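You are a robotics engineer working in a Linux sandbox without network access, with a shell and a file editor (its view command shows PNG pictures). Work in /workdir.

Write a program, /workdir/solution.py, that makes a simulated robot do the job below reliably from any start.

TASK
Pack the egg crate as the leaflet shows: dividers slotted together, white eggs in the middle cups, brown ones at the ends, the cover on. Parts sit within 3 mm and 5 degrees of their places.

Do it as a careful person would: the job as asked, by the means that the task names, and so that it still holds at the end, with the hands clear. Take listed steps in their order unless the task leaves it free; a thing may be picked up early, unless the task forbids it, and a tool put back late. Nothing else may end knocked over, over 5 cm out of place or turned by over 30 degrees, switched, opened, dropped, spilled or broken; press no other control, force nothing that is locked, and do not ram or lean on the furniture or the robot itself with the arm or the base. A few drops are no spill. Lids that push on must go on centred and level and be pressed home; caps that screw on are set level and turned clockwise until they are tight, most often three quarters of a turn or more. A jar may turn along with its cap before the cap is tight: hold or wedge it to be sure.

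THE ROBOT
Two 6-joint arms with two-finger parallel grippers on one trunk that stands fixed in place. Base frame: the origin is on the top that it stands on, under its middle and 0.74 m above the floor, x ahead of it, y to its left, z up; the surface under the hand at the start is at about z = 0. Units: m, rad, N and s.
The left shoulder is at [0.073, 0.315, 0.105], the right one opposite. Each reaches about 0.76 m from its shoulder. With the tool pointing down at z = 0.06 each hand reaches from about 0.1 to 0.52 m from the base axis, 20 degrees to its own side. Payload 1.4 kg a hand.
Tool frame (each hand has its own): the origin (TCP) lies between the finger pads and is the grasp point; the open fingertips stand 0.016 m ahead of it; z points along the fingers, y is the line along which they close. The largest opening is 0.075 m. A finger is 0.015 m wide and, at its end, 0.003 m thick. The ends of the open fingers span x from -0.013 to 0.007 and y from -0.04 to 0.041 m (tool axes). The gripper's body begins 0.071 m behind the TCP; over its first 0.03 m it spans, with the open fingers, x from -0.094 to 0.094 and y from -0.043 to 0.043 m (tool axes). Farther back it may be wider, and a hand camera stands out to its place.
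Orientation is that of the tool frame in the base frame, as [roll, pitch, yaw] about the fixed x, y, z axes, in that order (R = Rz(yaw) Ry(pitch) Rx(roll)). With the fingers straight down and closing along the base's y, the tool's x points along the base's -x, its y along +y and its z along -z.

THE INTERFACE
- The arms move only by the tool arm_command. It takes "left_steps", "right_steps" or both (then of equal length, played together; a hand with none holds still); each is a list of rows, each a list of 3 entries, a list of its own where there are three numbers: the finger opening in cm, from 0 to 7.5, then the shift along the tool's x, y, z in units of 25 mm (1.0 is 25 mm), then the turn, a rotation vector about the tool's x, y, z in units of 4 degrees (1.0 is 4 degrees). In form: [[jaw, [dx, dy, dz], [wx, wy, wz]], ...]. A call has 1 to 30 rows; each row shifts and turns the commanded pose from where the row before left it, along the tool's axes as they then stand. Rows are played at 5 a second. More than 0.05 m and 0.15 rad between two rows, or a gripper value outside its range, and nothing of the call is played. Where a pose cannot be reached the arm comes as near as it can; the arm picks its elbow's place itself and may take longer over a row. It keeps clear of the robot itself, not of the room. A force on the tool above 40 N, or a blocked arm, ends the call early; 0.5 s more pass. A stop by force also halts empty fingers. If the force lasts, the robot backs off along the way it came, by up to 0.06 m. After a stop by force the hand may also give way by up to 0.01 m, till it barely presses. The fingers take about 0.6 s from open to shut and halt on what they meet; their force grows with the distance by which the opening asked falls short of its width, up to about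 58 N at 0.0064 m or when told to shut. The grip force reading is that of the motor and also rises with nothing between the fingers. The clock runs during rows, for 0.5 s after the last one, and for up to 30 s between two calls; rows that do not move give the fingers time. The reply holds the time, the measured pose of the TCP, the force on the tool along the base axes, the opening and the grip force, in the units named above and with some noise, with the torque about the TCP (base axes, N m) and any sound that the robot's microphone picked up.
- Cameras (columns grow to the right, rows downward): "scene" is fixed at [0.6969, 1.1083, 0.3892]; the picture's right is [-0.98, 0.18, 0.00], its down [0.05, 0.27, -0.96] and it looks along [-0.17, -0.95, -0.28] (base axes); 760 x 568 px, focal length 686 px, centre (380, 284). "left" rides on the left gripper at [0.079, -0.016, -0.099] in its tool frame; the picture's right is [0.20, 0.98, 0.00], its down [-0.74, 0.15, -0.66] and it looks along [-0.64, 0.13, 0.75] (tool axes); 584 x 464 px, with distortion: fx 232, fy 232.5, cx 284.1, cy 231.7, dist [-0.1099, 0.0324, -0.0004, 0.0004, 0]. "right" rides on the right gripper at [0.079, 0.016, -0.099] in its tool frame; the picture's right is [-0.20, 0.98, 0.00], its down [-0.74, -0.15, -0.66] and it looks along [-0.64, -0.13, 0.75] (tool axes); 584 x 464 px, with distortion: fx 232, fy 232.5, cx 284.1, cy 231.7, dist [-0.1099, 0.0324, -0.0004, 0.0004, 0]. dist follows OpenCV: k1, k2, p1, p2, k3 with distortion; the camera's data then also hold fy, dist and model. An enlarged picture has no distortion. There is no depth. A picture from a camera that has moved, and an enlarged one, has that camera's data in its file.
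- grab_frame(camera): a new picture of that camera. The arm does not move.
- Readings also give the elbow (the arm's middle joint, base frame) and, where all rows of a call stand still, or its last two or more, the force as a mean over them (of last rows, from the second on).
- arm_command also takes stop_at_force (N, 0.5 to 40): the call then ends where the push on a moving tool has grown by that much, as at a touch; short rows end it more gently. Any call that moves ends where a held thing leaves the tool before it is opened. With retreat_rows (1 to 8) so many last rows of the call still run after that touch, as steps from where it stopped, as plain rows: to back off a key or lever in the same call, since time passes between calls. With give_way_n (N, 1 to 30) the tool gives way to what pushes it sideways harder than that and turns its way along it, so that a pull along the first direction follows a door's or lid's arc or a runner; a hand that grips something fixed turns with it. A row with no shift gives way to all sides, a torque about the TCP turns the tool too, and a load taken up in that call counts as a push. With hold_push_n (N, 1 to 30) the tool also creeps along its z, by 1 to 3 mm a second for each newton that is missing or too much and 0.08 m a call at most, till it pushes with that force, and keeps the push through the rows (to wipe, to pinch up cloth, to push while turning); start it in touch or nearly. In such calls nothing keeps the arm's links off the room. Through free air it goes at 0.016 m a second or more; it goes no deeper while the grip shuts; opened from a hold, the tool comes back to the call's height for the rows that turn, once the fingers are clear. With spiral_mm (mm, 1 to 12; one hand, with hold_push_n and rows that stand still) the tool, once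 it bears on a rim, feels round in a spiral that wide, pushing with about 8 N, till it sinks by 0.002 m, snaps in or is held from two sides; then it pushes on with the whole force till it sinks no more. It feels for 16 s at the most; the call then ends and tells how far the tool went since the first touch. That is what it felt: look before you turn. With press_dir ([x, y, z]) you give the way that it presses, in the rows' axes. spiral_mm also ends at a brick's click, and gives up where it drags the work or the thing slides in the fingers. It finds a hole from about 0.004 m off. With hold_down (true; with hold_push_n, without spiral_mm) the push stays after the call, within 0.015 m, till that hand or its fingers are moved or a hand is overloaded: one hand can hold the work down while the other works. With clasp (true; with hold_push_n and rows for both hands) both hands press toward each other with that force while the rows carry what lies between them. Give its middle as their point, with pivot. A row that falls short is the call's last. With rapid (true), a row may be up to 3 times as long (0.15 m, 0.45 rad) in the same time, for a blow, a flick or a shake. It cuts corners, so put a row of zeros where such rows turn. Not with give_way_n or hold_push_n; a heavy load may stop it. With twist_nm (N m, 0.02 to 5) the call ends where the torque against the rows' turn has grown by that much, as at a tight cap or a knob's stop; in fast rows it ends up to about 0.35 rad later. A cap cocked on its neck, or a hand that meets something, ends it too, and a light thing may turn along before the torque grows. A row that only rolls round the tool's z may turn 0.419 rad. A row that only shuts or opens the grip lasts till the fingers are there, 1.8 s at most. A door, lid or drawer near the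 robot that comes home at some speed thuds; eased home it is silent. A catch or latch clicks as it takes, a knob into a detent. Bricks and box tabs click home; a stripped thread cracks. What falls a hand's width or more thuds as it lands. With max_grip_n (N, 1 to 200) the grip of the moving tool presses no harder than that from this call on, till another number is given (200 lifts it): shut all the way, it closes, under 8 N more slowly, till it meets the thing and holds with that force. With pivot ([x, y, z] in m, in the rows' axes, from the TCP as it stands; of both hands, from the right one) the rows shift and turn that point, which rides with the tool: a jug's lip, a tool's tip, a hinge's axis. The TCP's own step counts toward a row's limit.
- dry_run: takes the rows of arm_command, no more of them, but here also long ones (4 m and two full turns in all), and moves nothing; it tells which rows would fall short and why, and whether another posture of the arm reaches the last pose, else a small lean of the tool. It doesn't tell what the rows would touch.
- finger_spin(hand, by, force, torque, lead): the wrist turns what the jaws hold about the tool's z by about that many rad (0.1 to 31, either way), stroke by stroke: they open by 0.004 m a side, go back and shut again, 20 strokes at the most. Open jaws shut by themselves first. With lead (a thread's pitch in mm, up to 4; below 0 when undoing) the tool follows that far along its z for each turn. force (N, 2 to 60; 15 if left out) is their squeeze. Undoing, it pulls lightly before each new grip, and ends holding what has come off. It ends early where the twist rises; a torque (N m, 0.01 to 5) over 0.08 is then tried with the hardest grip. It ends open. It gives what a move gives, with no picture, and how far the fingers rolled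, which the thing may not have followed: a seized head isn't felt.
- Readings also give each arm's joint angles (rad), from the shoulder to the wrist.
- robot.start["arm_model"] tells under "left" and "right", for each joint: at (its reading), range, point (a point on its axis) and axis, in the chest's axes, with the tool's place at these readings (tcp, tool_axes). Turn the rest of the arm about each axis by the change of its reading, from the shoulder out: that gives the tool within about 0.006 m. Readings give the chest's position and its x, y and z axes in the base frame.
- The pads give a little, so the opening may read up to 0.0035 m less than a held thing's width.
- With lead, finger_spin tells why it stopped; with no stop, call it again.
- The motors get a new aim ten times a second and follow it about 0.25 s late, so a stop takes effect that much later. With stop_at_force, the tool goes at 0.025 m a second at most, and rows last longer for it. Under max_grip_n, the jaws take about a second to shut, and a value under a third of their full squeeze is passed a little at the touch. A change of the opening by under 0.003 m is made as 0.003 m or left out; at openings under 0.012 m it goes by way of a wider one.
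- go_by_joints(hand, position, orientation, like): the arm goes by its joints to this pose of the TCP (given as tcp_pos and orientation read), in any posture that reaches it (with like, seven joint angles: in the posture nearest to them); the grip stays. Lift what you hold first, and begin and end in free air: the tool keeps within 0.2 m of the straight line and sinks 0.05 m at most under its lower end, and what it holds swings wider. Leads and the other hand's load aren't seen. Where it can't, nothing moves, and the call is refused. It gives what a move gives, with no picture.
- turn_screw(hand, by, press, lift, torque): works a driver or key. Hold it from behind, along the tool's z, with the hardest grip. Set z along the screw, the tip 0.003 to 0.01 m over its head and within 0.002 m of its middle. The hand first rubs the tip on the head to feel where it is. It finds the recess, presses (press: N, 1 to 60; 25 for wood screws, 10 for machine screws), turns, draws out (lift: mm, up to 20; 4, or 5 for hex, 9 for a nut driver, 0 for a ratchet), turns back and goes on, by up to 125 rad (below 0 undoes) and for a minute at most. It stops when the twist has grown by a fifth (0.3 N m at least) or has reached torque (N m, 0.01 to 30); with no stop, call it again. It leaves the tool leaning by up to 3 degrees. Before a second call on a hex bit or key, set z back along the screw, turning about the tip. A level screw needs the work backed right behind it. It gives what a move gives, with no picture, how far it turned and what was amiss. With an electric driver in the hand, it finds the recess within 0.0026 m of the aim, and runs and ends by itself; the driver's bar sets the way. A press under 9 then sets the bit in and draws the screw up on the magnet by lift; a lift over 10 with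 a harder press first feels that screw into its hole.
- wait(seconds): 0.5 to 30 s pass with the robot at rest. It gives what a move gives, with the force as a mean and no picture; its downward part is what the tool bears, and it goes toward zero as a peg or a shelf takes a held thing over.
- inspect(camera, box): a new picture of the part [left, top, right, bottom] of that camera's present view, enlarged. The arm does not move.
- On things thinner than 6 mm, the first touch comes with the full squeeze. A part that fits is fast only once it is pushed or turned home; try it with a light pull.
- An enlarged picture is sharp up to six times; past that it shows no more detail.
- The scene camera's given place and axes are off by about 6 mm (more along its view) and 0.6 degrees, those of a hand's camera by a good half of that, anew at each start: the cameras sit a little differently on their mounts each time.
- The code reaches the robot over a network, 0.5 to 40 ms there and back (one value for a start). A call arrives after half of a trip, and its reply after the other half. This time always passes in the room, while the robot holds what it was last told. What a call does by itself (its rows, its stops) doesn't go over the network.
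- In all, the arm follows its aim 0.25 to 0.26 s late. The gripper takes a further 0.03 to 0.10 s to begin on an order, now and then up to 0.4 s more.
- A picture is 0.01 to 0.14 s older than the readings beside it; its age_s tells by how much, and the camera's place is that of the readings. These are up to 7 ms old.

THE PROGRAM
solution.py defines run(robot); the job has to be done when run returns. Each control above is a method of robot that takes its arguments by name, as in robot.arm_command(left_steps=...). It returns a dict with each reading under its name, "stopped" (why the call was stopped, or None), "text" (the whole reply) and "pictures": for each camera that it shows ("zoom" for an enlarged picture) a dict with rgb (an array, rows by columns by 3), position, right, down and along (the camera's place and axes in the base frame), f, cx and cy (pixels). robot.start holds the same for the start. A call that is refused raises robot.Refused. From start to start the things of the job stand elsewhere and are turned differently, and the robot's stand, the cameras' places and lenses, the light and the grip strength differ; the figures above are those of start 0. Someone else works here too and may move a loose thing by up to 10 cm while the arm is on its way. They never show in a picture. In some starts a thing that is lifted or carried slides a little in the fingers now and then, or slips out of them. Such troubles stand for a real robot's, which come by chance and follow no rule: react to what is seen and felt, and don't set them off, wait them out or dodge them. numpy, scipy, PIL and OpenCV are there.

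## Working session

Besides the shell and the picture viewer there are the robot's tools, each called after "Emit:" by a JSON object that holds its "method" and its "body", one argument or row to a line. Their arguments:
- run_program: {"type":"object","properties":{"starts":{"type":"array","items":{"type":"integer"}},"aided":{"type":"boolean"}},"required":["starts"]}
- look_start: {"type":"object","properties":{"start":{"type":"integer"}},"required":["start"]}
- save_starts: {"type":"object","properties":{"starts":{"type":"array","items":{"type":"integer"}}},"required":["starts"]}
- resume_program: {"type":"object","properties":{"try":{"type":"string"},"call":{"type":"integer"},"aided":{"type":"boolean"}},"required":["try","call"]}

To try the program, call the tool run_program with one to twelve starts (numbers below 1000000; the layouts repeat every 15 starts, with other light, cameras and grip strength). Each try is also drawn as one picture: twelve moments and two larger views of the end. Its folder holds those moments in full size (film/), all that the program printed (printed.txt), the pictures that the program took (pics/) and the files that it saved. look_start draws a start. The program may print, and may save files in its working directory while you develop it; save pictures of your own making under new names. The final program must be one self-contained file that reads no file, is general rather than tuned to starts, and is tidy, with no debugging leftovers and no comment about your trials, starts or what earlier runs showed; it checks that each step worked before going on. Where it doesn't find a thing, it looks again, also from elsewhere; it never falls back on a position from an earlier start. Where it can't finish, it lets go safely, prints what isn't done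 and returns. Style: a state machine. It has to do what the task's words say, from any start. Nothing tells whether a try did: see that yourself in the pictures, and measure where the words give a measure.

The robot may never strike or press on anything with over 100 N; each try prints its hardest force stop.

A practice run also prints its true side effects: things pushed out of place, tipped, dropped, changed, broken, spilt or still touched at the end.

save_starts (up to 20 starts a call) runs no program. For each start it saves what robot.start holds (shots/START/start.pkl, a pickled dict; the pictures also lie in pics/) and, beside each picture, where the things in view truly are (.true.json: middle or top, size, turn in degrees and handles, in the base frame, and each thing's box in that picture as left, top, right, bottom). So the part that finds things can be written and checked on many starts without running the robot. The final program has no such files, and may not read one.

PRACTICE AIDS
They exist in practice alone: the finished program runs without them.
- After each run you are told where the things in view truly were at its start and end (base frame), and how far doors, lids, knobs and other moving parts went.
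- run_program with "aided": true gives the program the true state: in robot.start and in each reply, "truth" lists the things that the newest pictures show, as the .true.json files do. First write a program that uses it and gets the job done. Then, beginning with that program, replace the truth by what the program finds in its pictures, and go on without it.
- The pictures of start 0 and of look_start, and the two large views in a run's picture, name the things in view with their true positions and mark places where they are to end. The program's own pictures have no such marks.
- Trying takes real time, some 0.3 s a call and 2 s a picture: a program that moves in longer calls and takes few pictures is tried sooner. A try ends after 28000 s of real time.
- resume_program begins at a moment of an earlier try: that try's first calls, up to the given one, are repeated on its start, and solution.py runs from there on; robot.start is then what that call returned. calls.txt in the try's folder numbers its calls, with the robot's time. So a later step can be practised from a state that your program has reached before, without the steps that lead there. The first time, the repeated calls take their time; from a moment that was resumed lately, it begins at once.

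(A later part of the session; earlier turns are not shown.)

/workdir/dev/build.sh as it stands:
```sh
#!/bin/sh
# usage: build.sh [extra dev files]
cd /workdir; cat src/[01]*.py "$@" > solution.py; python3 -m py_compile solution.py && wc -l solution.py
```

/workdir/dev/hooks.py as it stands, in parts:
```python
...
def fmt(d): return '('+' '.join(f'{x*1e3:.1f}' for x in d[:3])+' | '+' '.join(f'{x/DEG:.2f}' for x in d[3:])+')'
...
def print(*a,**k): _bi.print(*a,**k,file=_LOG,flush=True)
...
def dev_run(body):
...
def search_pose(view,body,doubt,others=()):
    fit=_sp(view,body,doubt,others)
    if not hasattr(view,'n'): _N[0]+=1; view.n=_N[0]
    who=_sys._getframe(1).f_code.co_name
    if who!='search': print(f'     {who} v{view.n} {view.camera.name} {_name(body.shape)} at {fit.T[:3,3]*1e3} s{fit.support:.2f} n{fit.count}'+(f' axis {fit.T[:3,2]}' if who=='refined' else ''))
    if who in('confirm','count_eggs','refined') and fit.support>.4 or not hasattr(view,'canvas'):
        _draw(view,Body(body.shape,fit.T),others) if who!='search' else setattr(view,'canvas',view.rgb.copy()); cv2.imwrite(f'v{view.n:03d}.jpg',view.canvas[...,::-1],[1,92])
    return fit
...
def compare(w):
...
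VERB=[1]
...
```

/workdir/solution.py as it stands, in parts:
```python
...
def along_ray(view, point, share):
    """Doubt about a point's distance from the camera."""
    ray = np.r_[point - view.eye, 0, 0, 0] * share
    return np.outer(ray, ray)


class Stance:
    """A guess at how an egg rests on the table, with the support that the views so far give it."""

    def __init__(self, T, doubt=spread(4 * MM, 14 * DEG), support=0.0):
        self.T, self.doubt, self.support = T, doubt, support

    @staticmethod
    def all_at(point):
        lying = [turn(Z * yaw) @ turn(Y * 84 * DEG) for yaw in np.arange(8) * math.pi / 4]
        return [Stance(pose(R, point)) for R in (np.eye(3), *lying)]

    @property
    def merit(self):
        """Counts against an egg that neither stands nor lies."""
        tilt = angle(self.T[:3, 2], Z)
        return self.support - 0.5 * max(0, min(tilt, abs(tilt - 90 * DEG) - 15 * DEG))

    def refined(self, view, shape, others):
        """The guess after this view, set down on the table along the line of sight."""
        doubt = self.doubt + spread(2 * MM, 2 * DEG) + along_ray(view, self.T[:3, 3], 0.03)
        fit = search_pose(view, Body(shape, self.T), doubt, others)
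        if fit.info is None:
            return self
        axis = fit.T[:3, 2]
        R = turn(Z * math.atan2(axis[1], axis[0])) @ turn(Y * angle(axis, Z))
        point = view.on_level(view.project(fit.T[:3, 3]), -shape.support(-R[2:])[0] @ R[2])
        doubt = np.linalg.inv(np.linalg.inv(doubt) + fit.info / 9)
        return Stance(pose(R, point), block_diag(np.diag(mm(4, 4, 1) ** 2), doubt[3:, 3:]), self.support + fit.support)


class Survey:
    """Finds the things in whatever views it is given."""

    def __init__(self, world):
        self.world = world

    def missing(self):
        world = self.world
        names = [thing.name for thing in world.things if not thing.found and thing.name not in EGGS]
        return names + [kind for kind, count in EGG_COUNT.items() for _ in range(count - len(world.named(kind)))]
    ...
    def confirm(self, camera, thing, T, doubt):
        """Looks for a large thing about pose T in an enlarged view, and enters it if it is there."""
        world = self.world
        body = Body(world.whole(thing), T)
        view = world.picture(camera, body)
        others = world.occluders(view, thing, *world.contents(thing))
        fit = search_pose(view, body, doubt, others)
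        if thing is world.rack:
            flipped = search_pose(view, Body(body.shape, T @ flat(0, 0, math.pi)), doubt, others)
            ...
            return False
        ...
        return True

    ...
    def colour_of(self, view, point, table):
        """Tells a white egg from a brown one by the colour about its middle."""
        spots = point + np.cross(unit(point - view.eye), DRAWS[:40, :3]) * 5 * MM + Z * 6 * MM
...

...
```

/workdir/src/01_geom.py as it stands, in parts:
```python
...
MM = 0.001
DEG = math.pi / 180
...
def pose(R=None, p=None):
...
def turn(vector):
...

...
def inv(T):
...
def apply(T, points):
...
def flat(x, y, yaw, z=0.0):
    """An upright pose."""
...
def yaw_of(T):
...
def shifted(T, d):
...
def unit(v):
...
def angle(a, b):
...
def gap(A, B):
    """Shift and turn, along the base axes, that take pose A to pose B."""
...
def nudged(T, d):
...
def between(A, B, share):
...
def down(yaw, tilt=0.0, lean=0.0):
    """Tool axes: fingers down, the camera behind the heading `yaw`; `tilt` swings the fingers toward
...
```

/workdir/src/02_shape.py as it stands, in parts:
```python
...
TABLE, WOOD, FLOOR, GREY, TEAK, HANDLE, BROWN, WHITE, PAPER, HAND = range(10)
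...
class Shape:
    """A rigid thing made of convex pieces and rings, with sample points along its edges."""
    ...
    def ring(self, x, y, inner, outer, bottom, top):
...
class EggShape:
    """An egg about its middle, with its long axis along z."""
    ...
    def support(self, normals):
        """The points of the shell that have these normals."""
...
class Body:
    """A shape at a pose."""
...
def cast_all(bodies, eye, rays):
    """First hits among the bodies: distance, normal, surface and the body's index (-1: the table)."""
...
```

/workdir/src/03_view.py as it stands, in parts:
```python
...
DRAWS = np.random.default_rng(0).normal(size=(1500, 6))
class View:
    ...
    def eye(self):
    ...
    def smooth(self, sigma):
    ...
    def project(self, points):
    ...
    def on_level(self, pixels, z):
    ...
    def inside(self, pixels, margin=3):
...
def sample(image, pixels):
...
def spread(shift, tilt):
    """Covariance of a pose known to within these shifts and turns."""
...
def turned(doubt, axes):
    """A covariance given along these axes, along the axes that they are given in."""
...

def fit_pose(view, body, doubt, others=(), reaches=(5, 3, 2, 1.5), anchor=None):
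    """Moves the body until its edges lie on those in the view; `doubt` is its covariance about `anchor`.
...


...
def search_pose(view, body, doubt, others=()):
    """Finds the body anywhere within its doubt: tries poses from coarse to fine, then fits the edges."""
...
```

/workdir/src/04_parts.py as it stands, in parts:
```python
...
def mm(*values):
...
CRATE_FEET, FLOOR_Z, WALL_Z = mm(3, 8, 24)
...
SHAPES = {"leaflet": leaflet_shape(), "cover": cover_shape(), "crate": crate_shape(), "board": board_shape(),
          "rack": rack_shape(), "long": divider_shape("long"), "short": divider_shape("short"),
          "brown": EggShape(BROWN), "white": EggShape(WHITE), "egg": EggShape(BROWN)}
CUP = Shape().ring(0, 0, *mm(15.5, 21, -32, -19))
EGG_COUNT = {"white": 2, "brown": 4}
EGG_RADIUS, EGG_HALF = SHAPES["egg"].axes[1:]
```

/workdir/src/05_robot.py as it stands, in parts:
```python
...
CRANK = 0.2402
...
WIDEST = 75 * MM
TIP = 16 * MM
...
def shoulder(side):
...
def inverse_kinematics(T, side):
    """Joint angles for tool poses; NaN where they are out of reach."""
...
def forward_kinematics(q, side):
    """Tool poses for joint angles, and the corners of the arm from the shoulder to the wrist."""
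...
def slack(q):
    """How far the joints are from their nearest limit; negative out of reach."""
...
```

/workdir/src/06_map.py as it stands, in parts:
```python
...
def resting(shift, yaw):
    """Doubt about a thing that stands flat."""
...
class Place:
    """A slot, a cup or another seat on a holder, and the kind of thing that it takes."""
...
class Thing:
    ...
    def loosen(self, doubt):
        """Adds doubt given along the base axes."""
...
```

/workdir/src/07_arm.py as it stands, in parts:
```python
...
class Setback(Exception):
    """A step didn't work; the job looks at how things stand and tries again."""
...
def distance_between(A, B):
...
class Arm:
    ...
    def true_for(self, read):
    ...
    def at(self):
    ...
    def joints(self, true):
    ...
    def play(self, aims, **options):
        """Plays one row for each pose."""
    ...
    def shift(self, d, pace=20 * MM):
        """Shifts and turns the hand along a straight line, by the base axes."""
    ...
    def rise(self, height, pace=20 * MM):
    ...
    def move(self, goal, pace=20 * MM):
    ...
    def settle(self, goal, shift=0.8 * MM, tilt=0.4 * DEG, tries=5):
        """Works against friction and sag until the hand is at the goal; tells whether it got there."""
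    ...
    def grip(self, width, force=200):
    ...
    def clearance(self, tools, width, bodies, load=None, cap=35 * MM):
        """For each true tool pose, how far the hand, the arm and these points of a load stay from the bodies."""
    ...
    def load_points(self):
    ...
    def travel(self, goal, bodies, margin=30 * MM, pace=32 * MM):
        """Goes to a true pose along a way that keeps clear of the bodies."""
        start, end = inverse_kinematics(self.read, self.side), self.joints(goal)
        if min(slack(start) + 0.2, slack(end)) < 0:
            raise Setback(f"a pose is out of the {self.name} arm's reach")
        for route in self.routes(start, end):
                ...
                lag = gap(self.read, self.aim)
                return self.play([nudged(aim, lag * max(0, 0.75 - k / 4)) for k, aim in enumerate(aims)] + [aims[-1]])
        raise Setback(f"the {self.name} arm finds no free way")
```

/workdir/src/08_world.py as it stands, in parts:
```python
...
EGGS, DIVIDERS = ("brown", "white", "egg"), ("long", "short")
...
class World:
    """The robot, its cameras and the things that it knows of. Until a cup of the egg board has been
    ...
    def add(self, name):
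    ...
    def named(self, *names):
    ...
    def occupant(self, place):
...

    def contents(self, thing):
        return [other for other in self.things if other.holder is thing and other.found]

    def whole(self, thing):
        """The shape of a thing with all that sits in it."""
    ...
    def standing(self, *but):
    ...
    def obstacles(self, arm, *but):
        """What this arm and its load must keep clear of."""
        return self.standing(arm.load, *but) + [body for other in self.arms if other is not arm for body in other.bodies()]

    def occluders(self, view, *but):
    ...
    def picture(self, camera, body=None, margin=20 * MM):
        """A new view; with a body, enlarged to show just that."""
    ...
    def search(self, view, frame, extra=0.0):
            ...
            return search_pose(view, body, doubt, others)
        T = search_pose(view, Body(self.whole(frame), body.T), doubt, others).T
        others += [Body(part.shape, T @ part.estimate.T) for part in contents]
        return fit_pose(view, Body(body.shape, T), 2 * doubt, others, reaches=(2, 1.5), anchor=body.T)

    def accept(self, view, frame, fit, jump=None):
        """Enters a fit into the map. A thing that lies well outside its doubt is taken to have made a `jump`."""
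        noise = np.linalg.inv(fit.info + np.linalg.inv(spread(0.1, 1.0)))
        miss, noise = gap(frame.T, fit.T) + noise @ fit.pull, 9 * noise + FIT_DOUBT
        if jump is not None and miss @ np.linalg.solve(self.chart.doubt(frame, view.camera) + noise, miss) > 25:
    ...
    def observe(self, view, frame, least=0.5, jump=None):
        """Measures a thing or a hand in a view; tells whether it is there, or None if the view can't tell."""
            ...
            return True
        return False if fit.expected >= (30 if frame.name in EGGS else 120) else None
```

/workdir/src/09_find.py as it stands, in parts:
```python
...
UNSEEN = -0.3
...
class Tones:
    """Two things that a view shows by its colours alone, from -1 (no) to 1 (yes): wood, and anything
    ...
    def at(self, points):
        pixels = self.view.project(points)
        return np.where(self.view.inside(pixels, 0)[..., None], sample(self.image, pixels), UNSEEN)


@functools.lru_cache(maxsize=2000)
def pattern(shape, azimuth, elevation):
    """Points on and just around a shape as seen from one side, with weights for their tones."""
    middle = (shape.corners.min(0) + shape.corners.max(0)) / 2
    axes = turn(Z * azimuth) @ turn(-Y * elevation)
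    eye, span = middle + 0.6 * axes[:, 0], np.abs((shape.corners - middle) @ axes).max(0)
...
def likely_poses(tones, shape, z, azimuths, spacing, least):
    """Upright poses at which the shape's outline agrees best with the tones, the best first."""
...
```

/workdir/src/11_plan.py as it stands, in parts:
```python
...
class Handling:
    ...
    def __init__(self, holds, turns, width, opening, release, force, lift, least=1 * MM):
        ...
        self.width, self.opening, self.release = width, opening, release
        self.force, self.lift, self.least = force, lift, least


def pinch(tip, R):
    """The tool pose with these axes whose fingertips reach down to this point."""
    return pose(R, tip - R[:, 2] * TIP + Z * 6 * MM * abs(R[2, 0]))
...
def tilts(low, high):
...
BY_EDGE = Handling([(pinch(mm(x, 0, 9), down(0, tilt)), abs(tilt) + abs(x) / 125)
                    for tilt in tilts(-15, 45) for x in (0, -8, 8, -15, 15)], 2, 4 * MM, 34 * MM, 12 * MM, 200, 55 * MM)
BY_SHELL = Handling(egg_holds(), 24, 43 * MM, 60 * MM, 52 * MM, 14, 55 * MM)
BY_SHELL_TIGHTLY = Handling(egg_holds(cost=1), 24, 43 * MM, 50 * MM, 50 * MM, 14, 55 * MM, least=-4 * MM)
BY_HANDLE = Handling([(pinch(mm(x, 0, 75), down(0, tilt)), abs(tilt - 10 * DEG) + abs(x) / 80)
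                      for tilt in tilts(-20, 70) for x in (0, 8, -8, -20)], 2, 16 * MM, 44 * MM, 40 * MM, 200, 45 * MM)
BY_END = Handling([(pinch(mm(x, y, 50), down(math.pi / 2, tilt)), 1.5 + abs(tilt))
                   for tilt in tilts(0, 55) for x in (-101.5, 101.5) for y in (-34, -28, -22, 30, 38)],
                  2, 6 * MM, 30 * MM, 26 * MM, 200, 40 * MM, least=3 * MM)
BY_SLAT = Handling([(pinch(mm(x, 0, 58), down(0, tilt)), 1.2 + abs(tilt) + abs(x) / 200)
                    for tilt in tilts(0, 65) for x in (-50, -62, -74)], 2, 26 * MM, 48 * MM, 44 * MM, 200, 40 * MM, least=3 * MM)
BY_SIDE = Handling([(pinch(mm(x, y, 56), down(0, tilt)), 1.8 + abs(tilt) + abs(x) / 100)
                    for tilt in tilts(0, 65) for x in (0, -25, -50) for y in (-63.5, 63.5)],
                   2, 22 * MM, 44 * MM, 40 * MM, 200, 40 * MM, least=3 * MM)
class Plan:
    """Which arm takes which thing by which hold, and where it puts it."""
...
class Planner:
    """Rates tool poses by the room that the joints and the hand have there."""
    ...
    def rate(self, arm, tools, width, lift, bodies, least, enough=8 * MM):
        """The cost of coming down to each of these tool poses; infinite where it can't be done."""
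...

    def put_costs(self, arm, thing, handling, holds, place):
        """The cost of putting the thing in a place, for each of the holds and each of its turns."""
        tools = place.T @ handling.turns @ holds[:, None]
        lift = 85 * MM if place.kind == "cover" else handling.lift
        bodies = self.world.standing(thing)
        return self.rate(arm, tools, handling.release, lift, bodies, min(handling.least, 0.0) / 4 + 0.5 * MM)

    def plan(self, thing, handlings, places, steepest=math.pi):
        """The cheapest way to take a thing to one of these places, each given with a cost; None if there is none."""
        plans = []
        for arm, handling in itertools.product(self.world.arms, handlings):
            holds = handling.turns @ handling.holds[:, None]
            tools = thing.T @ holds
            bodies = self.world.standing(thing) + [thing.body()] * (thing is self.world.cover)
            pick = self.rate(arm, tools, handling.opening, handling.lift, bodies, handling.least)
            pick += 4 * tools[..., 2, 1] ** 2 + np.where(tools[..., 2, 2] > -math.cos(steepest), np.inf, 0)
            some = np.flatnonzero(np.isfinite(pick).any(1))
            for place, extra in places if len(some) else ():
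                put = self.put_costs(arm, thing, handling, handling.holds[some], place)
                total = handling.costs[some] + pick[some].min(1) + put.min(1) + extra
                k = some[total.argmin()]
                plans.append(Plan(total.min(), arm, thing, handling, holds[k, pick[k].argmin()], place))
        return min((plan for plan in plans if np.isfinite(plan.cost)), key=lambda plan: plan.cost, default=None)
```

```bash
cd /workdir; python3 - <<'E'
import re
def sub(path,a,b,n=1):
    s=open(path).read(); assert s.count(a)>=1,(path,a); open(path,'w').write(s.replace(a,b) if n==0 else s.replace(a,b,n))
# view helpers
sub('src/03_view.py','''def fit_pose(''','''def about(doubt, lever):
    """A covariance about one point, about the point that lies `lever` from it."""
    carry = np.eye(6)
    carry[:3, 3:] = np.cross(np.eye(3), lever).T
    return carry @ doubt @ carry.T


def fit_pose(''')
sub('src/04_parts.py','CUP = Shape().ring(0, 0, *mm(15.5, 21, -32, -19))\n','')
sub('src/04_parts.py','EGG_RADIUS, EGG_HALF = SHAPES["egg"].axes[1:]\n','')
# travel tells instead of raising
sub('src/07_arm.py','''"""Goes to a true pose along a way that keeps clear of the bodies."""''','''"""Goes to a true pose along a way that keeps clear of the bodies; tells whether there is one."""''')
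sub('src/07_arm.py','''            raise Setback(f"a pose is out of the {self.name} arm's reach")''','''            return False''')
sub('src/07_arm.py','''                return self.play([nudged(aim, lag * max(0, 0.75 - k / 4)) for k, aim in enumerate(aims)] + [aims[-1]])
        raise Setback(f"the {self.name} arm finds no free way")''','''                self.play([nudged(aim, lag * max(0, 0.75 - k / 4)) for k, aim in enumerate(aims)] + [aims[-1]])
                return True
        return False''')
sub('src/08_world.py','''    def contents(self, thing):''','''    def other(self, arm):
        return self.arms[arm is self.arms[0]]

    def contents(self, thing):''')
sub('src/08_world.py','''return self.standing(arm.load, *but) + [body for other in self.arms if other is not arm for body in other.bodies()]''','''return self.standing(arm.load, *but) + self.other(arm).bodies()''')
E
cat > src/10_survey.py <<'E'


# ---------------------------------------------------------------- the survey

BALL = EggShape(BROWN, 24 * MM, 24 * MM, 0.0)
PUSHED = resting(12 * MM, 6 * DEG)
# The share of its edges that must show for a thing to count as found.
PROOF = {"leaflet": 0.7, "cover": 0.55, "crate": 0.6, "board": 0.5, "rack": 0.55}


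def along_ray(view, point, share):
    """Doubt about a point's distance from the camera."""
    ray = np.r_[point - view.eye, 0, 0, 0] * share
    return np.outer(ray, ray)


def in_sight(eye, point, bodies):
    return cast_all(bodies, eye, unit(point - eye)[None])[0][0] > np.linalg.norm(point - eye)


class Stance:
    """A guess at how an egg rests on the table, with the support that the views so far give it."""

    def __init__(self, T, doubt=spread(4 * MM, 14 * DEG), support=0.0):
        self.T, self.doubt, self.support = T, doubt, support

    @staticmethod
    def all_at(point):
        lying = [turn(Z * yaw) @ turn(Y * 84 * DEG) for yaw in np.arange(8) * math.pi / 4]
        return [Stance(pose(R, point)) for R in (np.eye(3), *lying)]

    @property
    def merit(self):
        """Counts against an egg that neither stands nor lies."""
        tilt = angle(self.T[:3, 2], Z)
        return self.support - 0.5 * max(0, min(tilt, abs(tilt - 90 * DEG) - 15 * DEG))

    def refined(self, view, shape, others, stray=2 * MM):
        """The guess after this view, set down on the table along the line of sight."""
        doubt = self.doubt + spread([stray, stray, 2 * MM], 2 * DEG) + along_ray(view, self.T[:3, 3], 0.03)
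        fit = search_pose(view, Body(shape, self.T), doubt, others)
        if fit.info is None:
            return self
        axis = fit.T[:3, 2]
        R = turn(Z * math.atan2(axis[1], axis[0])) @ turn(Y * angle(axis, Z))
        point = view.on_level(view.project(fit.T[:3, 3]), -shape.support(-R[2:])[0] @ R[2])
        doubt = np.linalg.inv(np.linalg.inv(doubt) + fit.info / 9)
        return Stance(pose(R, point), block_diag(np.diag(mm(4, 4, 1) ** 2), doubt[3:, 3:]), self.support + fit.support)


class Survey:
    """Finds the things in whatever views it is given."""

    def __init__(self, world):
        self.world = world

    def missing(self):
        world = self.world
        names = [thing.name for thing in world.things if not thing.found and thing.name not in EGGS]
        return names + [kind for kind, count in EGG_COUNT.items() for _ in range(count - len(world.named(kind)))]

    def eggs_missing(self):
        return any(name in EGGS for name in self.missing())

    def take_in(self, view):
        world = self.world
        if view.camera is not world.scene and view.camera.arm.load is None:
            world.observe(view, view.camera.arm)
        for thing in reversed(world.large):
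            if thing.known and thing.holder is Table:
                self.follow(view, thing)
        tones = Tones(view, world.occluders(view))
        for thing in world.large:
            if not thing.found and self.find(tones, thing):
                view.T = view.camera.T
                tones = Tones(view, world.occluders(view))
        for holder in (world.board, world.crate)[:1 + bool(world.contents(world.crate))]:
            if holder.known and self.eggs_missing():
                self.count_eggs(tones, holder)
        if len(world.named(*EGGS)) < sum(EGG_COUNT.values()):
            view.T = view.camera.T
            self.find_strays(Tones(view, world.occluders(view)))

    # ---- the large things

    def follow(self, view, thing):
        """Keeps up with a large thing; it counts as missing once it is seen not to be there."""
        world = self.world
        loose = thing not in (world.board, world.rack)
        if world.observe(view, thing, PROOF[thing.name] - 0.1, PUSHED if loose else None) is False and loose:
            thing.found = self.confirm(view.camera, thing, thing.T, world.chart.doubt(thing, view.camera) + PUSHED)

    def find(self, tones, thing):
        world, view = self.world, tones.view
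        shape, others = world.whole(thing), world.occluders(view)
        two_sided = thing is world.leaflet or thing is not world.board and world.contents(thing)
        azimuths = tuple((np.arange(30 if two_sided else 15) + 0.5) * 12 * DEG)
        fits = []
        for _, T in likely_poses(tones, shape, self.level(thing), azimuths, 15 * MM, 0.3)[:4]:
            if thing is world.crate and two_sided and T[:3, 0] @ thing.T[:3, 0] < 0:
                T = T @ flat(0, 0, math.pi)
            doubt = spread(mm(10, 10, 3), np.array([1.5, 1.5, 6]) * DEG) + along_ray(view, T[:3, 3], 0.05)
            fits.append(search_pose(view, Body(shape, T), doubt, others))
            if fits[-1].support > 0.8 and thing is not world.rack:
                break
        fits = [fit for fit in fits if fit.support > PROOF[thing.name] - 0.15 and fit.count > 100]
        for fit in sorted(fits, key=lambda fit: -fit.support)[:2]:
            doubt = spread(2 * MM, 1.5 * DEG) + along_ray(view, fit.T[:3, 3], 0.02)
            if self.confirm(view.camera, thing, fit.T, doubt):
                return True
        return False

    def level(self, thing):
        return CRATE_FEET if thing is self.world.crate else 0.0

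    def confirm(self, camera, thing, T, doubt):
        """Looks for a large thing about pose T in an enlarged view, and enters it if it is there."""
        world = self.world
        body = Body(world.whole(thing), T)
        view = world.picture(camera, body)
        others = world.occluders(view, thing, *world.contents(thing))
        fit = search_pose(view, body, doubt, others)
        if thing is world.rack:
            flipped = search_pose(view, Body(body.shape, T @ flat(0, 0, math.pi)), doubt, others)
            fit = max(fit, flipped, key=lambda fit: fit.support)
        else:
            fit = world.fit_alone(view, thing, fit.T, doubt, others)
        if fit.support < PROOF[thing.name] or fit.count < 100 or angle(fit.T[:3, 2], Z) > 8 * DEG:
            return False
        thing.put(Table, flat(*fit.T[:2, 3], yaw_of(fit.T), self.level(thing)), resting(0.1, 20 * DEG))
        world.accept(view, thing, fit)
        return True

    # ---- the eggs

    def colour_of(self, view, point, table):
        """Tells a white egg from a brown one by the colour about its middle."""
        spots = point + np.cross(unit(point - view.eye), DRAWS[:40, :3]) * 5 * MM + Z * 6 * MM
        colours = sample(view.smooth(1.0), view.project(spots)[None])[0] - table
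        return "brown" if np.median(colours[:, 1:].sum(1)) > 0.68 else "white"

    def count_eggs(self, tones, holder):
        """Settles what is in those cups of the board or the crate that show well."""
        world = self.world
        cups = [cup for cup in world.cups + world.goals if cup.holder is holder and cup.kind in EGGS
                and world.occupant(cup) not in world.named(*EGG_COUNT)]
        if not any(tones.view.inside(tones.view.project(cup.T[:3, 3]), 20) for cup in cups):
            return
        view = world.picture(tones.view.camera, Body(world.whole(holder), holder.T), 30 * MM)
        if not world.observe(view, holder, 0.4):
            return
        for cup in sorted(cups, key=lambda cup: np.linalg.norm(cup.T[:3, 3] - view.eye)):
            stand_in, middle = world.occupant(cup), cup.T[:3, 3]
            others, colour = world.occluders(view, stand_in), self.colour_of(view, middle, tones.table)
            if not view.inside(view.project(middle), 20) or not in_sight(view.eye, middle + Z * 6 * MM, others):
                continue
            fit = search_pose(view, Body(SHAPES[colour], cup.T), spread(1 * MM, 3 * DEG), others)
            full = fit.support > 0.55 and fit.count > 22 and colour in self.missing()
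            if stand_in and (full or fit.support < 0.3 and fit.expected >= 30):
                world.things.remove(stand_in)
            if full:
                world.seat(world.add(colour), cup, cup.offset)
        if not self.eggs_missing():
            world.things = [thing for thing in world.things if thing.name != "egg"]

    def find_strays(self, tones):
        world, taken = self.world, []
        for _, T in likely_poses(tones, BALL, 24 * MM, (math.pi,), 6 * MM, 0.45)[:4]:
            point = T[:3, 3]
            kind = self.colour_of(tones.view, point, tones.table)
            if kind not in self.missing() or any(np.linalg.norm(point - other) < 40 * MM for other in taken):
                continue
            taken.append(point)
            view = world.picture(tones.view.camera, Body(BALL, T))
            others = world.occluders(view)
            guesses = [guess.refined(view, SHAPES[kind], others) for guess in Stance.all_at(point)]
            best = max(guesses, key=lambda guess: guess.merit)
            if best.support > 0.6:
                world.add(kind).put(Table, best.T, best.doubt + spread(mm(5, 5, 0), 3 * DEG))
E
python3 - <<'E'
def sub(path,a,b,n=1):
    s=open(path).read(); assert s.count(a)>=1,(path,a); open(path,'w').write(s.replace(a,b,n))
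sub('/workdir/src/08_world.py','''        T = search_pose(view, Body(self.whole(frame), body.T), doubt, others).T
        others += [Body(part.shape, T @ part.estimate.T) for part in contents]
        return fit_pose(view, Body(body.shape, T), 2 * doubt, others, reaches=(2, 1.5), anchor=body.T)
''','''        T = search_pose(view, Body(self.whole(frame), body.T), doubt, others).T
        return self.fit_alone(view, frame, T, doubt, others)

    def fit_alone(self, view, thing, T, doubt, others):
        """Fits a thing that lies about pose T by its own edges, without those of its contents."""
        others = others + [Body(part.shape, T @ part.estimate.T) for part in self.contents(thing)]
        return fit_pose(view, Body(thing.shape, T), 2 * doubt, others, reaches=(2, 1.5))
''')
E
cat > src/12_scout.py <<'E'


# ---------------------------------------------------------------- going to look

# Arms and headings (in degrees) from which the table is looked over.
LOOKOUTS = ((0, -15), (0, -65), (1, 60), (0, 35), (1, 5), (1, 110), (1, -50), (0, 85), (0, -110))
# A point beyond the open fingers that the hand's camera sees well.
BEFORE_THE_HAND = mm(-46, 0, 117)
ELBOW_ROOM = 60 * MM


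class Scout:
    """Takes the hands to where they work, or to where their cameras see what is needed."""

    def __init__(self, world, survey):
        self.world, self.survey = world, survey

    def raise_arm(self, arm, heading=None, tilt=20 * DEG):
        """Brings the hand high over its own base, looking toward a heading; tells whether it could."""
        heading = inverse_kinematics(arm.read, arm.side)[0] if heading is None else heading
        tilt = tilt if self.world.leaflet.known else max(tilt, 35 * DEG)
        posture = np.array([heading, -0.45, math.pi - tilt - CRANK - 0.97, 1.42, 0, 0])
        return arm.travel(arm.true_for(forward_kinematics(posture, arm.side)[0]), self.world.obstacles(arm))

    def go(self, arm, goal):
        """Takes a hand to a pose; the other arm makes room if it has to."""
        world, other = self.world, self.world.other(arm)
        room = arm.clearance(shifted(goal, Z * ELBOW_ROOM)[None], WIDEST, other.bodies(), arm.load_points(), ELBOW_ROOM)[0]
        if room < ELBOW_ROOM or not arm.travel(goal, world.obstacles(arm)):
            self.raise_arm(other, other.side * 60 * DEG)
            if not arm.travel(goal, world.obstacles(arm)):
                raise Setback(f"the {arm.name} arm finds no free way")

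    def views(self, first=None):
        """View after view of the table: from where the cameras are, then from the lookouts."""
        world = self.world
        if first is not None:
            yield world.picture(first.camera)
        yield world.picture(world.scene)
        for tilt, (index, heading) in itertools.product((20, 42, 0), LOOKOUTS):
            arm = world.arms[index]
            if arm.at[2] < 0.2:
                self.raise_arm(arm)
            if self.raise_arm(arm, (heading + tilt - 20) * DEG, tilt * DEG):
                yield world.picture(arm.camera)

    def visit(self, thing, middle, count):
        """Takes a hand in turn to so many places from which it sees a thing from different sides."""
        world, options, sides = self.world, [], []
        bodies = world.standing(thing, *world.contents(thing))
        for arm, tilt in itertools.product(world.arms, (25 * DEG, 10 * DEG, 40 * DEG)):
            yaws = np.arange(24) * 15 * DEG
            tools = np.array([pose(down(yaw, tilt), middle) @ pose(p=-BEFORE_THE_HAND) for yaw in yaws])
            room = np.minimum(slack(arm.joints(tools)), 0.4)
            for k in np.flatnonzero((room > 0.12) & (arm.clearance(tools, WIDEST, world.standing()) > 28 * MM)):
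                if in_sight((tools[k] @ arm.camera.mount.T)[:3, 3], middle, bodies):
                    options.append((abs(tilt - 25 * DEG) - room[k] + 0.3 * (arm.side < 0), yaws[k], arm, tools[k]))
        while options and len(sides) < count:
            def cost(option):
                alike = [math.cos(option[1] - side) ** 2 for side in sides]
                return option[0] + 1.5 * (max(alike) if sides else -abs(math.sin(option[1] - usual)) / 2)

            usual = math.atan2(*np.mean([(math.sin(o[1]), math.cos(o[1])) for o in options], axis=0))
            _, yaw, arm, tool = options.pop(int(np.argmin([cost(option) for option in options])))
            sides.append(yaw)
            arm.jaw = WIDEST
            self.go(arm, tool)
            yield arm

    def examine(self, egg):
        """Finds out from two sides how an egg rests on the table."""
        world, guesses, views = self.world, Stance.all_at(egg.at), 0
        for arm in self.visit(egg, egg.at, 2):
            view, views = world.picture(arm.camera, Body(BALL, egg.T), 35 * MM), views + 1
            others = world.occluders(view, egg)
            guesses = [guess.refined(view, egg.shape, others, 9 * MM) for guess in guesses]
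            best = max(guesses, key=lambda guess: guess.merit)
            egg.put(Table, best.T, best.doubt + spread(mm(4, 4, 0), 0.0))
            guesses = [Stance(pose(guess.T[:3, :3], egg.at), guess.doubt, guess.support) for guess in guesses]
            if best.support < 0.45 * views:
                egg.found = False
                raise Setback(f"the {egg.name} egg isn't where it was")
E
cat > src/13_hands.py <<'E'


# ---------------------------------------------------------------- taking and putting

# How a thing may lie in the fingers when they have shut, and how it may slide later; about the TCP.
GRIPPED = {"flat": spread(mm(1, 0.3, 1), np.array([0.6, 0.7, 0.3]) * DEG), "round": spread(mm(1, 0.5, 1), 2 * DEG)}
SLID = {"flat": spread(mm(4, 0.3, 4), np.array([1, 5, 1]) * DEG), "round": spread(mm(4, 0.5, 4), 8 * DEG)}
KNOCKED = spread(mm(3, 3, 4), 6 * DEG)
JOSTLED = resting(1 * MM, 0.3 * DEG)
# The height over its seat at which a thing may first touch, and how widely it feels round when blocked.
ENTRY = {"long": 19 * MM, "short": 26 * MM, "cover": 20 * MM}
DITHER = {"long": (0.9 * MM, 0.5 * MM, 0.22 * DEG), "short": (0.9 * MM, 0.5 * MM, 0.33 * DEG),
          "cover": (2.5 * MM, 2.5 * MM, 0.8 * DEG)}
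PUSH = 3 * MM


def build(thing):
    return "round" if thing.name in EGGS else "flat"


def misfit(thing, place):
    """The distance and the angle by which a thing is off a place."""
    off = inv(place.T) @ thing.T
    spin = 0 if thing.name in EGGS else abs(math.remainder(yaw_of(off), math.pi))
    return np.linalg.norm(off[:3, 3]), max(angle(off[:3, 2], Z), spin)


def sits(thing, place):
    distance, tilt = misfit(thing, place)
    return distance < 2.6 * MM and tilt < 3.5 * DEG


class Hands:
    """Takes things up and puts them down, looking as it goes."""

    def __init__(self, world, survey, scout):
        self.world, self.survey, self.scout = world, survey, scout

    def look(self, camera, *things, enlarge=None):
        """Measures these things in a new view; it is a setback if one that stands by itself has gone."""
        world = self.world
        view = world.picture(camera, enlarge and enlarge.body())
        for thing in things:
            if thing in world.arms:
                world.observe(view, thing)
            elif thing is Table:
                continue
            elif thing.holder in world.arms:
                slide = turned(about(SLID[build(thing)], thing.estimate.T[:3, 3]), thing.holder.T)
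                world.observe(view, thing, 0.4, slide)
            elif thing in world.large and thing.holder is Table:
                self.survey.follow(view, thing)
            elif world.observe(view, thing, 0.35, KNOCKED) is False and thing.name in EGGS:
                thing.found = False
            if thing not in world.arms and not thing.found:
                raise Setback(f"the {thing.name} one isn't where it was")

    def hover(self, arm, goal, *things):
        """Goes to a pose that goes with these things, and sees to it that it still does."""
        planned = goal()
        self.scout.go(arm, planned)
        self.look(arm.camera, *things)
        if distance_between(planned, goal()) > 25 * MM:
            raise Setback("things have moved")
        arm.settle(goal(), 3.5 * MM, 1.2 * DEG, 2)

    def holds(self, arm, handling):
        return handling.width - min(5 * MM, handling.width / 2) < arm.width < handling.width + 4 * MM

    def take(self, plan):
        arm, thing, handling = plan.arm, plan.thing, plan.handling

        def above(height):
            return shifted(thing.T @ plan.hold, Z * height)

        arm.jaw = handling.opening
        self.hover(arm, lambda: above(handling.lift), arm, thing.holder, thing)
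        arm.move(above(2 * MM))
        self.look(arm.camera, thing.holder, thing)
        arm.settle(above(0), 1.2 * MM, 0.7 * DEG, 4)
        # Shutting centres the thing, and squares it if it is flat.
        off = gap(np.eye(4), inv(arm.T) @ above(0)) * ((1, 0, 1, 0, 1, 0) if build(thing) == "flat" else (1, 0, 1, 1, 1, 1))
        in_hand = nudged(np.eye(4), off) @ inv(plan.hold)
        arm.grip(0, handling.force)
        if not self.holds(arm, handling):
            arm.grip(handling.opening)
            thing.loosen(KNOCKED)
            raise Setback(f"the grip on the {thing.name} one failed")
        thing.put(arm, in_hand, about(GRIPPED[build(thing)], in_hand[:3, 3]))
        arm.load = thing
        arm.rise(handling.lift + 5 * MM, 12 * MM)
        if not self.holds(arm, handling):
            raise Setback(f"the {thing.name} one slipped")

    def put(self, arm, handling, place, spin):
        """Puts the load in a place; it has that place afterwards only if it is seen to sit there."""
        world, load, holder = self.world, arm.load, place.holder
        entry = ENTRY.get(place.kind, 4 * MM)

        def above(height):
            return shifted(place.T @ spin, Z * height) @ inv(load.estimate.T)

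        self.hover(arm, lambda: above(handling.lift_for(place)), holder, load)
        for _ in range(4):
            if place.kind == "cover":
                self.look(world.scene, holder, load, enlarge=load)
            arm.move(above(entry + 5 * MM), 12 * MM)
            arm.settle(above(entry + 5 * MM), 1.5 * MM, 0.5 * DEG, 2)
            self.look(arm.camera, holder, load)
            if self.peck(arm, place.T @ spin) if place.kind in ENTRY else self.set_down(arm, place.T @ spin):
                break
            arm.aim = arm.read
            arm.rise(entry + 10 * MM, 5 * MM)
            if holder is world.crate:
                holder.loosen(JOSTLED)
        else:
            raise Setback(f"the {load.name} one doesn't go in")
        arm.grip(handling.release)
        arm.load = None
        world.seat(load, place, place.offset @ spin)
        arm.rise(handling.lift, 12 * MM)
        self.look(arm.camera, holder, load)

    def steer(self, arm, miss, drop):
        """The aim that corrects this much of the load's pose and lies so far under the hand."""
        load = arm.load
        aim = nudged(arm.aim, gap(arm.T, nudged(load.T, miss * (1, 1, 0, 1, 1, 1)) @ inv(load.estimate.T)))
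        aim[2, 3] = arm.read[2, 3] - drop
        return aim

    def set_down(self, arm, seat):
        """Lowers the load until it bears lightly."""
        for _ in range(8):
            before = arm.load.at[2]
            aim = self.steer(arm, 0.6 * gap(arm.load.T, seat), 6.5 * MM)
            arm.play([between(arm.aim, aim, 0.5), aim, aim])
            if before - arm.load.at[2] < 1.2 * MM and arm.load.at[2] < seat[2, 3] + 4 * MM:
                arm.rise(3 * MM)
                return True
        return False

    def peck(self, arm, seat):
        """Lowers the load into a narrow seat in light pecks, feeling round where it is blocked."""
        load, target, lag, blocks, touch, stuck = arm.load, seat, 1 * MM, 0, None, False
        for _ in range(40):
            height, last = load.at[2] - seat[2, 3], target
            if height < 2.5 * MM:
                return True
            if stuck:
                blocks += 1
                if blocks > 14 or height < 13 * MM and blocks > 3:
                    return False
                touch = height if touch is None else max((touch + height) / 2, touch - 0.3 * MM)
                target = seat @ flat(*DRAWS[blocks, :3] * DITHER[load.name] * min(blocks / 8, 1))
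                goal = touch - PUSH
            else:
                goal = max(height - (PUSH if 9 * MM < height < 23 * MM else 2 * PUSH), -1 * MM)
            aim = self.steer(arm, 0.5 * gap(load.T, last) + gap(last, target), height - goal + lag)
            arm.play([shifted(aim, Z * h) for h in (mm(12, 12, 12, 7, 3.5, 0, 0) if stuck else mm(1.2, 0, 0))])
            height = load.at[2] - seat[2, 3]
            stuck = height - goal > 0.55 * PUSH
            if height > 18.5 * MM and lag < 6 * MM:
                lag, stuck = lag + 0.7 * (height - goal), False
            elif stuck and height < 10 * MM and lag < 8 * MM:
                lag, stuck = lag + 1.5 * MM, False
            elif stuck and height < 5 * MM:
                return True
        return False

    def drag(self, arm, hook, pull):
        """Hooks the shut fingers into the cover's top and draws it nearer."""
        cover = self.world.cover

        def above(height):
            return shifted(cover.T @ hook, Z * height)

        arm.jaw = 0.0
        self.hover(arm, lambda: above(40 * MM), cover)
        arm.move(above(18 * MM))
        self.look(arm.camera, cover)
        arm.settle(above(18 * MM), 1.5 * MM, 1 * DEG, 3)
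        arm.move(above(0), 6 * MM)
        arm.settle(above(0), 2 * MM, 1.5 * DEG, 2)
        start = arm.at
        arm.shift(np.r_[pull, 0, 0, 0], 6 * MM)
        cover.put(Table, shifted(cover.T, 0.85 * (arm.at - start) * (1, 1, 0)), resting(10 * MM, 6 * DEG))
        arm.shift(np.r_[-6 * MM * unit(pull), 0, 0, 0])
        arm.rise(45 * MM, 12 * MM)
        self.look(arm.camera, cover)
E
cat > src/14_job.py <<'E'


# ---------------------------------------------------------------- the job

MOST_SETBACKS, MOST_STEPS, MOST_RESEATS = 25, 200, 8


class Job:
    """The state machine: each state is a method that returns the next state."""

    def __init__(self, robot):
        self.world = World(robot)
        self.survey, self.planner = Survey(self.world), Planner(self.world)
        self.scout = Scout(self.world, self.survey)
        self.hands = Hands(self.world, self.survey, self.scout)
        self.plan, self.arm, self.examined = None, None, set()
        self.setbacks = self.reseats = 0
        self.inspected = False

    def run(self):
        state = self.search
        for step in itertools.count():
            try:
                state = state()
            except (Setback, self.world.robot.Refused) as trouble:
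                print(f"Setback: {trouble}.")
                self.setbacks += 1
                state = None if state == self.retire else self.recover
            if state is None:
                return self.report()
            if self.setbacks > MOST_SETBACKS or step > MOST_STEPS:
                state = self.retire

    def open_goals(self):
        return [goal for goal in self.world.goals if not self.fills(self.world.occupant(goal), goal)]

    def fills(self, thing, goal):
        return thing is not None and goal in self.world.goals and thing.name == goal.kind

    def free(self, places, thing):
        return [(place, 0.0) for place in places if place.kind in (thing.name, "egg" * (thing.name in EGGS))
                and self.world.occupant(place) is None]

    # ---- states

    def search(self):
        """Looks about until every thing is found, or there is nowhere left to look from."""
        for view in self.scout.views(self.arm):
            self.survey.take_in(view)
            if not self.survey.missing():
                break
        return self.choose

    def choose(self):
        """Decides on the next thing to move, in the leaflet's order."""
        world, goals = self.world, self.open_goals()
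        if self.arm and self.arm.load:
            return self.put
        if not goals or not world.crate.known:
            return self.retire
        kind = goals[0].kind
        if kind == "cover" and not self.inspected:
            return self.inspect
        things = [thing for thing in world.named(*(EGG_COUNT if kind in EGGS else [kind]))
                  if thing.known and not self.fills(thing, thing.place)]
        things.sort(key=lambda thing: (thing.place is not None, thing.name != "white"))
        for thing in things:
            if thing.name in EGGS and thing.holder is Table and thing not in self.examined:
                self.scout.examine(thing)
                self.examined.add(thing)
            self.plan = self.planner.direct(thing, self.free(world.goals, thing))
            if self.plan:
                return self.take
        for thing in things:
            rests = self.planner.table_spots() if kind == "cover" else self.free(world.cups + world.slots, thing)
            self.plan = self.planner.by_way_of(thing, rests, self.free(world.goals, thing))
            if self.plan:
                return self.take
        if kind == "cover" and things:
            return self.drag
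        raise Setback(f"no {kind} one can be brought to its place")

    def take(self):
        self.arm = self.plan.arm
        try:
            self.hands.take(self.plan)
        except Setback:
            self.planner.failed.append(self.plan.thing.T @ self.plan.hold)
            raise
        return self.put

    def put(self):
        world, arm, handling, load = self.world, self.arm, self.plan.handling, self.arm.load
        places = [(self.plan.place, 0.0)] + [(place, 2.0) for place, _ in self.free(world.goals, load) if self.plan.place in world.goals]
        places += [(place, 6.0) for place, _ in self.free(world.cups + world.slots, load)]
        place, spin = self.planner.seat(arm, handling, [entry for entry in places if entry[0].holder.known])
        self.inspected &= load is world.cover
        self.hands.put(arm, handling, place, spin)
        self.judge(load)
        return self.choose

    def judge(self, thing):
        """Takes a thing's place from it if it doesn't sit well there, so that it is put in anew."""
        if thing.place in self.world.goals and not sits(thing, thing.place) and self.reseats < MOST_RESEATS:
            print(f"The {thing.name} one doesn't sit well.")
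            thing.place, self.reseats = None, self.reseats + 1

    def drag(self):
        self.arm, hook, pull = self.planner.hook()
        self.hands.drag(self.arm, hook, pull)
        return self.choose

    def inspect(self):
        """Looks the packed crate over from two sides before the cover goes on."""
        world, crate = self.world, self.world.crate
        for self.arm in self.scout.visit(crate, crate.at + Z * 38 * MM, 2):
            self.hands.look(self.arm.camera, crate, *world.contents(crate), enlarge=crate)
        for thing in world.contents(crate):
            self.judge(thing)
        self.inspected = True
        return self.choose

    def recover(self):
        """Finds out what the hand still holds and gets it clear."""
        arm = self.arm
        if arm is not None:
            if arm.load and not self.hands.holds(arm, self.plan.handling):
                arm.load.put(Table, arm.load.T, np.eye(6))
                arm.load.found, arm.load = False, None
            if arm.at[2] < 0.12:
                arm.rise(min(50 * MM, 0.13 - arm.at[2]), 12 * MM)
        return self.search if self.survey.missing() else self.choose

    def retire(self):
        """Leaves the hands empty and clear."""
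        for arm in self.world.arms:
            if arm is self.arm:
                self.scout.raise_arm(arm)

    def report(self):
        left = [goal.kind for goal in self.open_goals()]
        print(f"Not done: {', '.join(left)} not in place." if left else "The crate is packed.")


def run(robot):
    Job(robot).run()
E
python3 - <<'E'
s=open('/workdir/src/11_plan.py').read()
s=s.replace('''        self.force, self.lift, self.least = force, lift, least
''','''        self.force, self.lift, self.least = force, lift, least

    def lift_for(self, place):
        return 85 * MM if place.kind == "cover" else self.lift
''')
i=s.index('    def put_costs(')
s=s[:i]+'''    def put_costs(self, arm, thing, handling, holds, place):
        """The cost of putting the thing in a place, for each of the holds and each of its turns."""
        tools = place.T @ handling.turns @ holds[:, None]
        least = min(handling.least, 0.0) / 4 + 0.5 * MM
        return self.rate(arm, tools, handling.release, handling.lift_for(place), self.world.standing(thing), least)

    def plan(self, thing, T, handlings, places, steepest=math.pi):
        """The cheapest way to take a thing from pose T to one of these places, each given with a cost."""
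        plans = []
        for arm, handling in itertools.product(self.world.arms, handlings):
            holds = handling.turns @ handling.holds[:, None]
            tools = T @ holds
            bodies = self.world.standing(thing) + [Body(thing.shape, T)] * (thing is self.world.cover)
            pick = self.rate(arm, tools, handling.opening, handling.lift, bodies, handling.least)
            pick += 4 * tools[..., 2, 1] ** 2 + np.where(tools[..., 2, 2] > -math.cos(steepest), np.inf, 0)
            some = np.flatnonzero(np.isfinite(pick).any(1))
            for place, extra in places if len(some) else ():
                put = self.put_costs(arm, thing, handling, handling.holds[some], place)
                total = handling.costs[some] + pick[some].min(1) + put.min(1) + extra
                k = some[total.argmin()]
                plans.append(Plan(total.min(), arm, thing, handling, holds[k, pick[k].argmin()], place))
        return min((plan for plan in plans if np.isfinite(plan.cost)), key=lambda plan: plan.cost, default=None)

    def direct(self, thing, goals, T=None):
        """A plan that takes a thing straight to one of its goals, or None."""
        T = thing.T if T is None else T
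        if thing.name in EGGS:
            return self.plan(thing, T, [BY_SHELL], goals) or self.plan(thing, T, [BY_SHELL_TIGHTLY], goals)
        if thing.name in DIVIDERS:
            return self.plan(thing, T, [BY_EDGE], goals)
        return self.plan(thing, T, [BY_HANDLE], goals, 36 * DEG)

    def by_way_of(self, thing, rests, goals):
        """A plan that takes a thing to one of these rests from which it can go on to a goal, or None."""
        handlings = ([BY_SHELL, BY_SHELL_TIGHTLY] if thing.name in EGGS else [BY_EDGE] if thing.name in DIVIDERS
                     else [BY_HANDLE, BY_SLAT, BY_END, BY_SIDE])
        while plan := self.plan(thing, thing.T, handlings, rests):
            if self.direct(thing, goals, plan.place.T):
                return plan
            rests = [rest for rest in rests if rest[0] is not plan.place]

    def seat(self, arm, handling, places):
        """The best of these places for the load as it lies in the hand, and the turn that it gets there."""
        hold = inv(arm.load.estimate.T)[None]
        costs = np.array([self.put_costs(arm, arm.load, handling, hold, place)[0] + extra for place, extra in places])
        if not np.isfinite(costs).any():
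            raise Setback(f"there is no way to put the {arm.load.name} one down")
        i, k = np.unravel_index(costs.argmin(), costs.shape)
        return places[i][0], handling.turns[k]

    # ---- the cover, where it stands too far away

    def table_spots(self, count=40):
        """Places for the cover, each with a cost, that show as bare table and are in easy reach."""
        world, cover = self.world, self.world.cover
        grid = np.stack(np.meshgrid(np.arange(-0.2, 1.0, 0.01), np.arange(-0.9, 1.1, 0.01), 0.0, indexing="ij"), -1)[:, :, 0]
        bare, bodies = np.zeros(grid.shape[:2], bool), world.standing(cover)
        for camera in (world.scene, *(arm.camera for arm in world.arms)):
            view = world.picture(camera)
            bare |= Tones(view, world.occluders(view)).bare(grid)
        bare = cv2.morphologyEx(bare.astype(np.uint8), cv2.MORPH_CLOSE, np.ones((3, 3))) > 0
        bare |= np.all(np.abs(apply(inv(cover.T), grid)) < mm(125, 95, 50), axis=-1)
        for body in bodies:
            bare &= body.distance(grid + Z * 4 * MM, 30 * MM) > 25 * MM
        spots = np.array([flat(x, y, yaw) for x, y, _ in grid[::3, ::3][bare[::3, ::3]] for yaw in np.arange(12) * 15 * DEG])
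        outline = np.array([(x, y, 0, 1) for x in np.linspace(-0.105, 0.105, 9) for y in np.linspace(-0.075, 0.075, 7)])
        cells = np.round(((spots @ outline.T)[:, :2].swapaxes(1, 2) - grid[0, 0, :2]) / 0.01).astype(int)
        cells = np.clip(cells, 0, np.array(bare.shape) - 1)
        spots = spots[bare[cells[..., 0], cells[..., 1]].all(1)]
        tools = spots[:, None] @ BY_HANDLE.turns @ pinch(mm(0, 0, 115), down(0, 15 * DEG))
        ease = np.max([slack(arm.joints(tools)).max(1) for arm in world.arms], axis=0)
        costs = np.linalg.norm(spots[:, :3, 3] - cover.at, axis=1) + 3 * np.maximum(0, 0.4 - ease)
        chosen = []
        for k in np.argsort(costs):
            if ease[k] > 0.15 and len(chosen) < count and all(distance_between(spots[k], spots[i]) > 70 * MM for i in chosen):
                chosen.append(k)
        return [(Place(Table, "spot", spots[k]), costs[k]) for k in chosen]

    def hook(self):
        """An arm, its tool's pose on the cover and a pull that draws the cover nearer."""
        world, cover, options = self.world, self.world.cover, []
        bodies = world.standing(cover)
        outline = apply(cover.T, cover.shape.points[cover.shape.points[:, 2] < 10 * MM])
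        tips = apply(cover.T, [mm(x, s * y, 59) for x in range(-80, 81, 20) for y in (18, 22, 26, 33) for s in (-1, 1)])
        for arm, aside in itertools.product(world.arms, (0, 20 * DEG, -20 * DEG)):
            toward = unit(turn(Z * aside) @ (shoulder(arm.side) - cover.at) * (1, 1, 0))
            ways = [(tilt, roll) for tilt in tilts(20, 70) for roll in (0, -math.pi / 2, math.pi / 2)]
            axes = [down(math.atan2(-toward[1], -toward[0]), tilt) @ turn(Z * roll) for tilt, roll in ways]
            tools = np.array([[pose(R, tip - R[:, 2] * TIP) for R in axes] for tip in tips])
            cost = self.rate(arm, tools, 0.0, 40 * MM, bodies + [cover.body()], 2 * MM, enough=4 * MM)
            cost += [2 * tilt + 0.1 * abs(roll) for tilt, roll in ways]
            cost += 8 * np.abs(np.cross(tips - cover.at, toward)[:, 2:]) + abs(aside)
            tools, cost = tools[np.isfinite(cost)], cost[np.isfinite(cost)]
            for length in mm(30, 50, 70) if len(tools) else ():
                if min(body.distance(outline + toward * length, 30 * MM).min() for body in bodies) < 12 * MM:
                    break
                catches = arm.clearance(pose(p=toward * 18 * MM) @ tools, 0.0, [cover.body()]) < 0
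                total = np.where(catches, cost, np.inf) + self.rate(arm, pose(p=toward * length) @ tools, 0.0, 40 * MM, bodies, 6 * MM)
                options.append((total.min() - 15 * length, arm, inv(cover.T) @ tools[total.argmin()], toward * length))
        best = min(options, key=lambda option: option[0], default=[np.inf])
        if not np.isfinite(best[0]):
            raise Setback("the cover is out of reach")
        return best[1:]
'''
open('/workdir/src/11_plan.py','w').write(s)
s=open('/workdir/src/09_find.py').read()
s=s.replace('''        return np.where(self.view.inside(pixels, 0)[..., None], sample(self.image, pixels), UNSEEN)
''','''        return np.where(self.view.inside(pixels, 0)[..., None], sample(self.image, pixels), UNSEEN)

    def bare(self, points):
        """Which of these points show as bare table."""
        pixels = self.view.project(points)
        plain = (self.free & (np.abs(self.warmth) < 0.18)).astype(np.float32)
        return self.view.inside(pixels) & (sample(plain, pixels) > 0.5)
''')
open('/workdir/src/09_find.py','w').write(s)
E
dev/build.sh
```

```text
2047 solution.py
```

```bash
cd /workdir; ls runs/018_start0 | head -30; cat > dev/job.py <<'E'

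def _truth():
    t=LAST.get('any') or []
    return t['things'] if isinstance(t,dict) else t
def _near(thing):
    mid=apply(thing.T,(thing.shape.corners.min(0)+thing.shape.corners.max(0))/2)
    key={'long':'long div','short':'short div','crate':'egg crate','egg':'hen'}.get(thing.name,thing.name)
    c=[x for x in _truth() if key in x['name']]
    if not c: return ''
    x=min(c,key=lambda x:np.linalg.norm(mid-x['centre']))
    return f"TRUE d{(mid-x['centre'])*1e3} tilt {x.get('tilt')} (est {angle(thing.T[:3,2],Z)/DEG:.1f})"
def _wrap(name):
    f=getattr(Job,name)
    def g(self):
        print(f'== {name} call {LAST.get("n")} cpu {_tm.process_time()-_T0:.0f}')
        r=f(self)
        if name=='search': print('   missing',self.survey.missing(),compare(self.world))
        if name=='choose' and r==self.take:
            p=self.plan; T=p.thing.T@p.hold
            print(f'   PLAN {p.arm.name} {p.thing.name} at {p.thing.at*1e3} {[k for k,v in globals().items() if v is p.handling][0]} cost {p.cost:.2f} tilt {angle(T[:3,2],-Z)/DEG:.0f} -> {p.place.kind} {p.place.T[:3,3]*1e3}')
        if name in('put','take'): print('   ',self.plan.thing.name,_near(self.plan.thing))
        if name=='inspect':
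            for t in self.world.contents(self.world.crate): print('   INSP',t.name,t.place and fmt(gap(np.eye(4),inv(t.place.T)@t.T)),_near(t))
        return r
    setattr(Job,name,g)
_T0=_tm.process_time()
for _n in ('search','choose','take','put','drag','inspect','recover','retire'): _wrap(_n)
_steer=Hands.steer
def _steer2(self,arm,miss,drop):
    print(f'      steer z {arm.load.at[2]*1e3:.1f} miss {fmt(miss)} drop {drop*1e3:.1f} Fz {arm.force[2]}')
    return _steer(self,arm,miss,drop)
Hands.steer=_steer2
SAVE[0]=0; VERB[0]=0
def _body(robot):
    job=Job(robot)
    try: job.run()
    except Exception:
        import traceback; print(traceback.format_exc()); _bi.print(traceback.format_exc()[-600:])
    _bi.print(f'setbacks {job.setbacks} reseats {job.reseats} open {[g.kind for g in job.open_goals()]} calls {LAST.get("n")} cpu {_tm.process_time()-_T0:.0f}')
run=dev_run(_body)
E
sed -i "s/if who in('confirm','count_eggs','refined')/if who in('confirm','count_eggs','refined')/" dev/hooks.py; dev/build.sh dev/hooks.py dev/job.py
```

```text
calls.txt
cases.pkl
film
film.png
log.txt
obs.pkl
pics
printed.txt
res.txt
solution.py
v001.jpg
v002.jpg
v003.jpg
v004.jpg
v005.jpg
v006.jpg
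v007.jpg
v008.jpg
v009.jpg
v010.jpg
2180 solution.py
```

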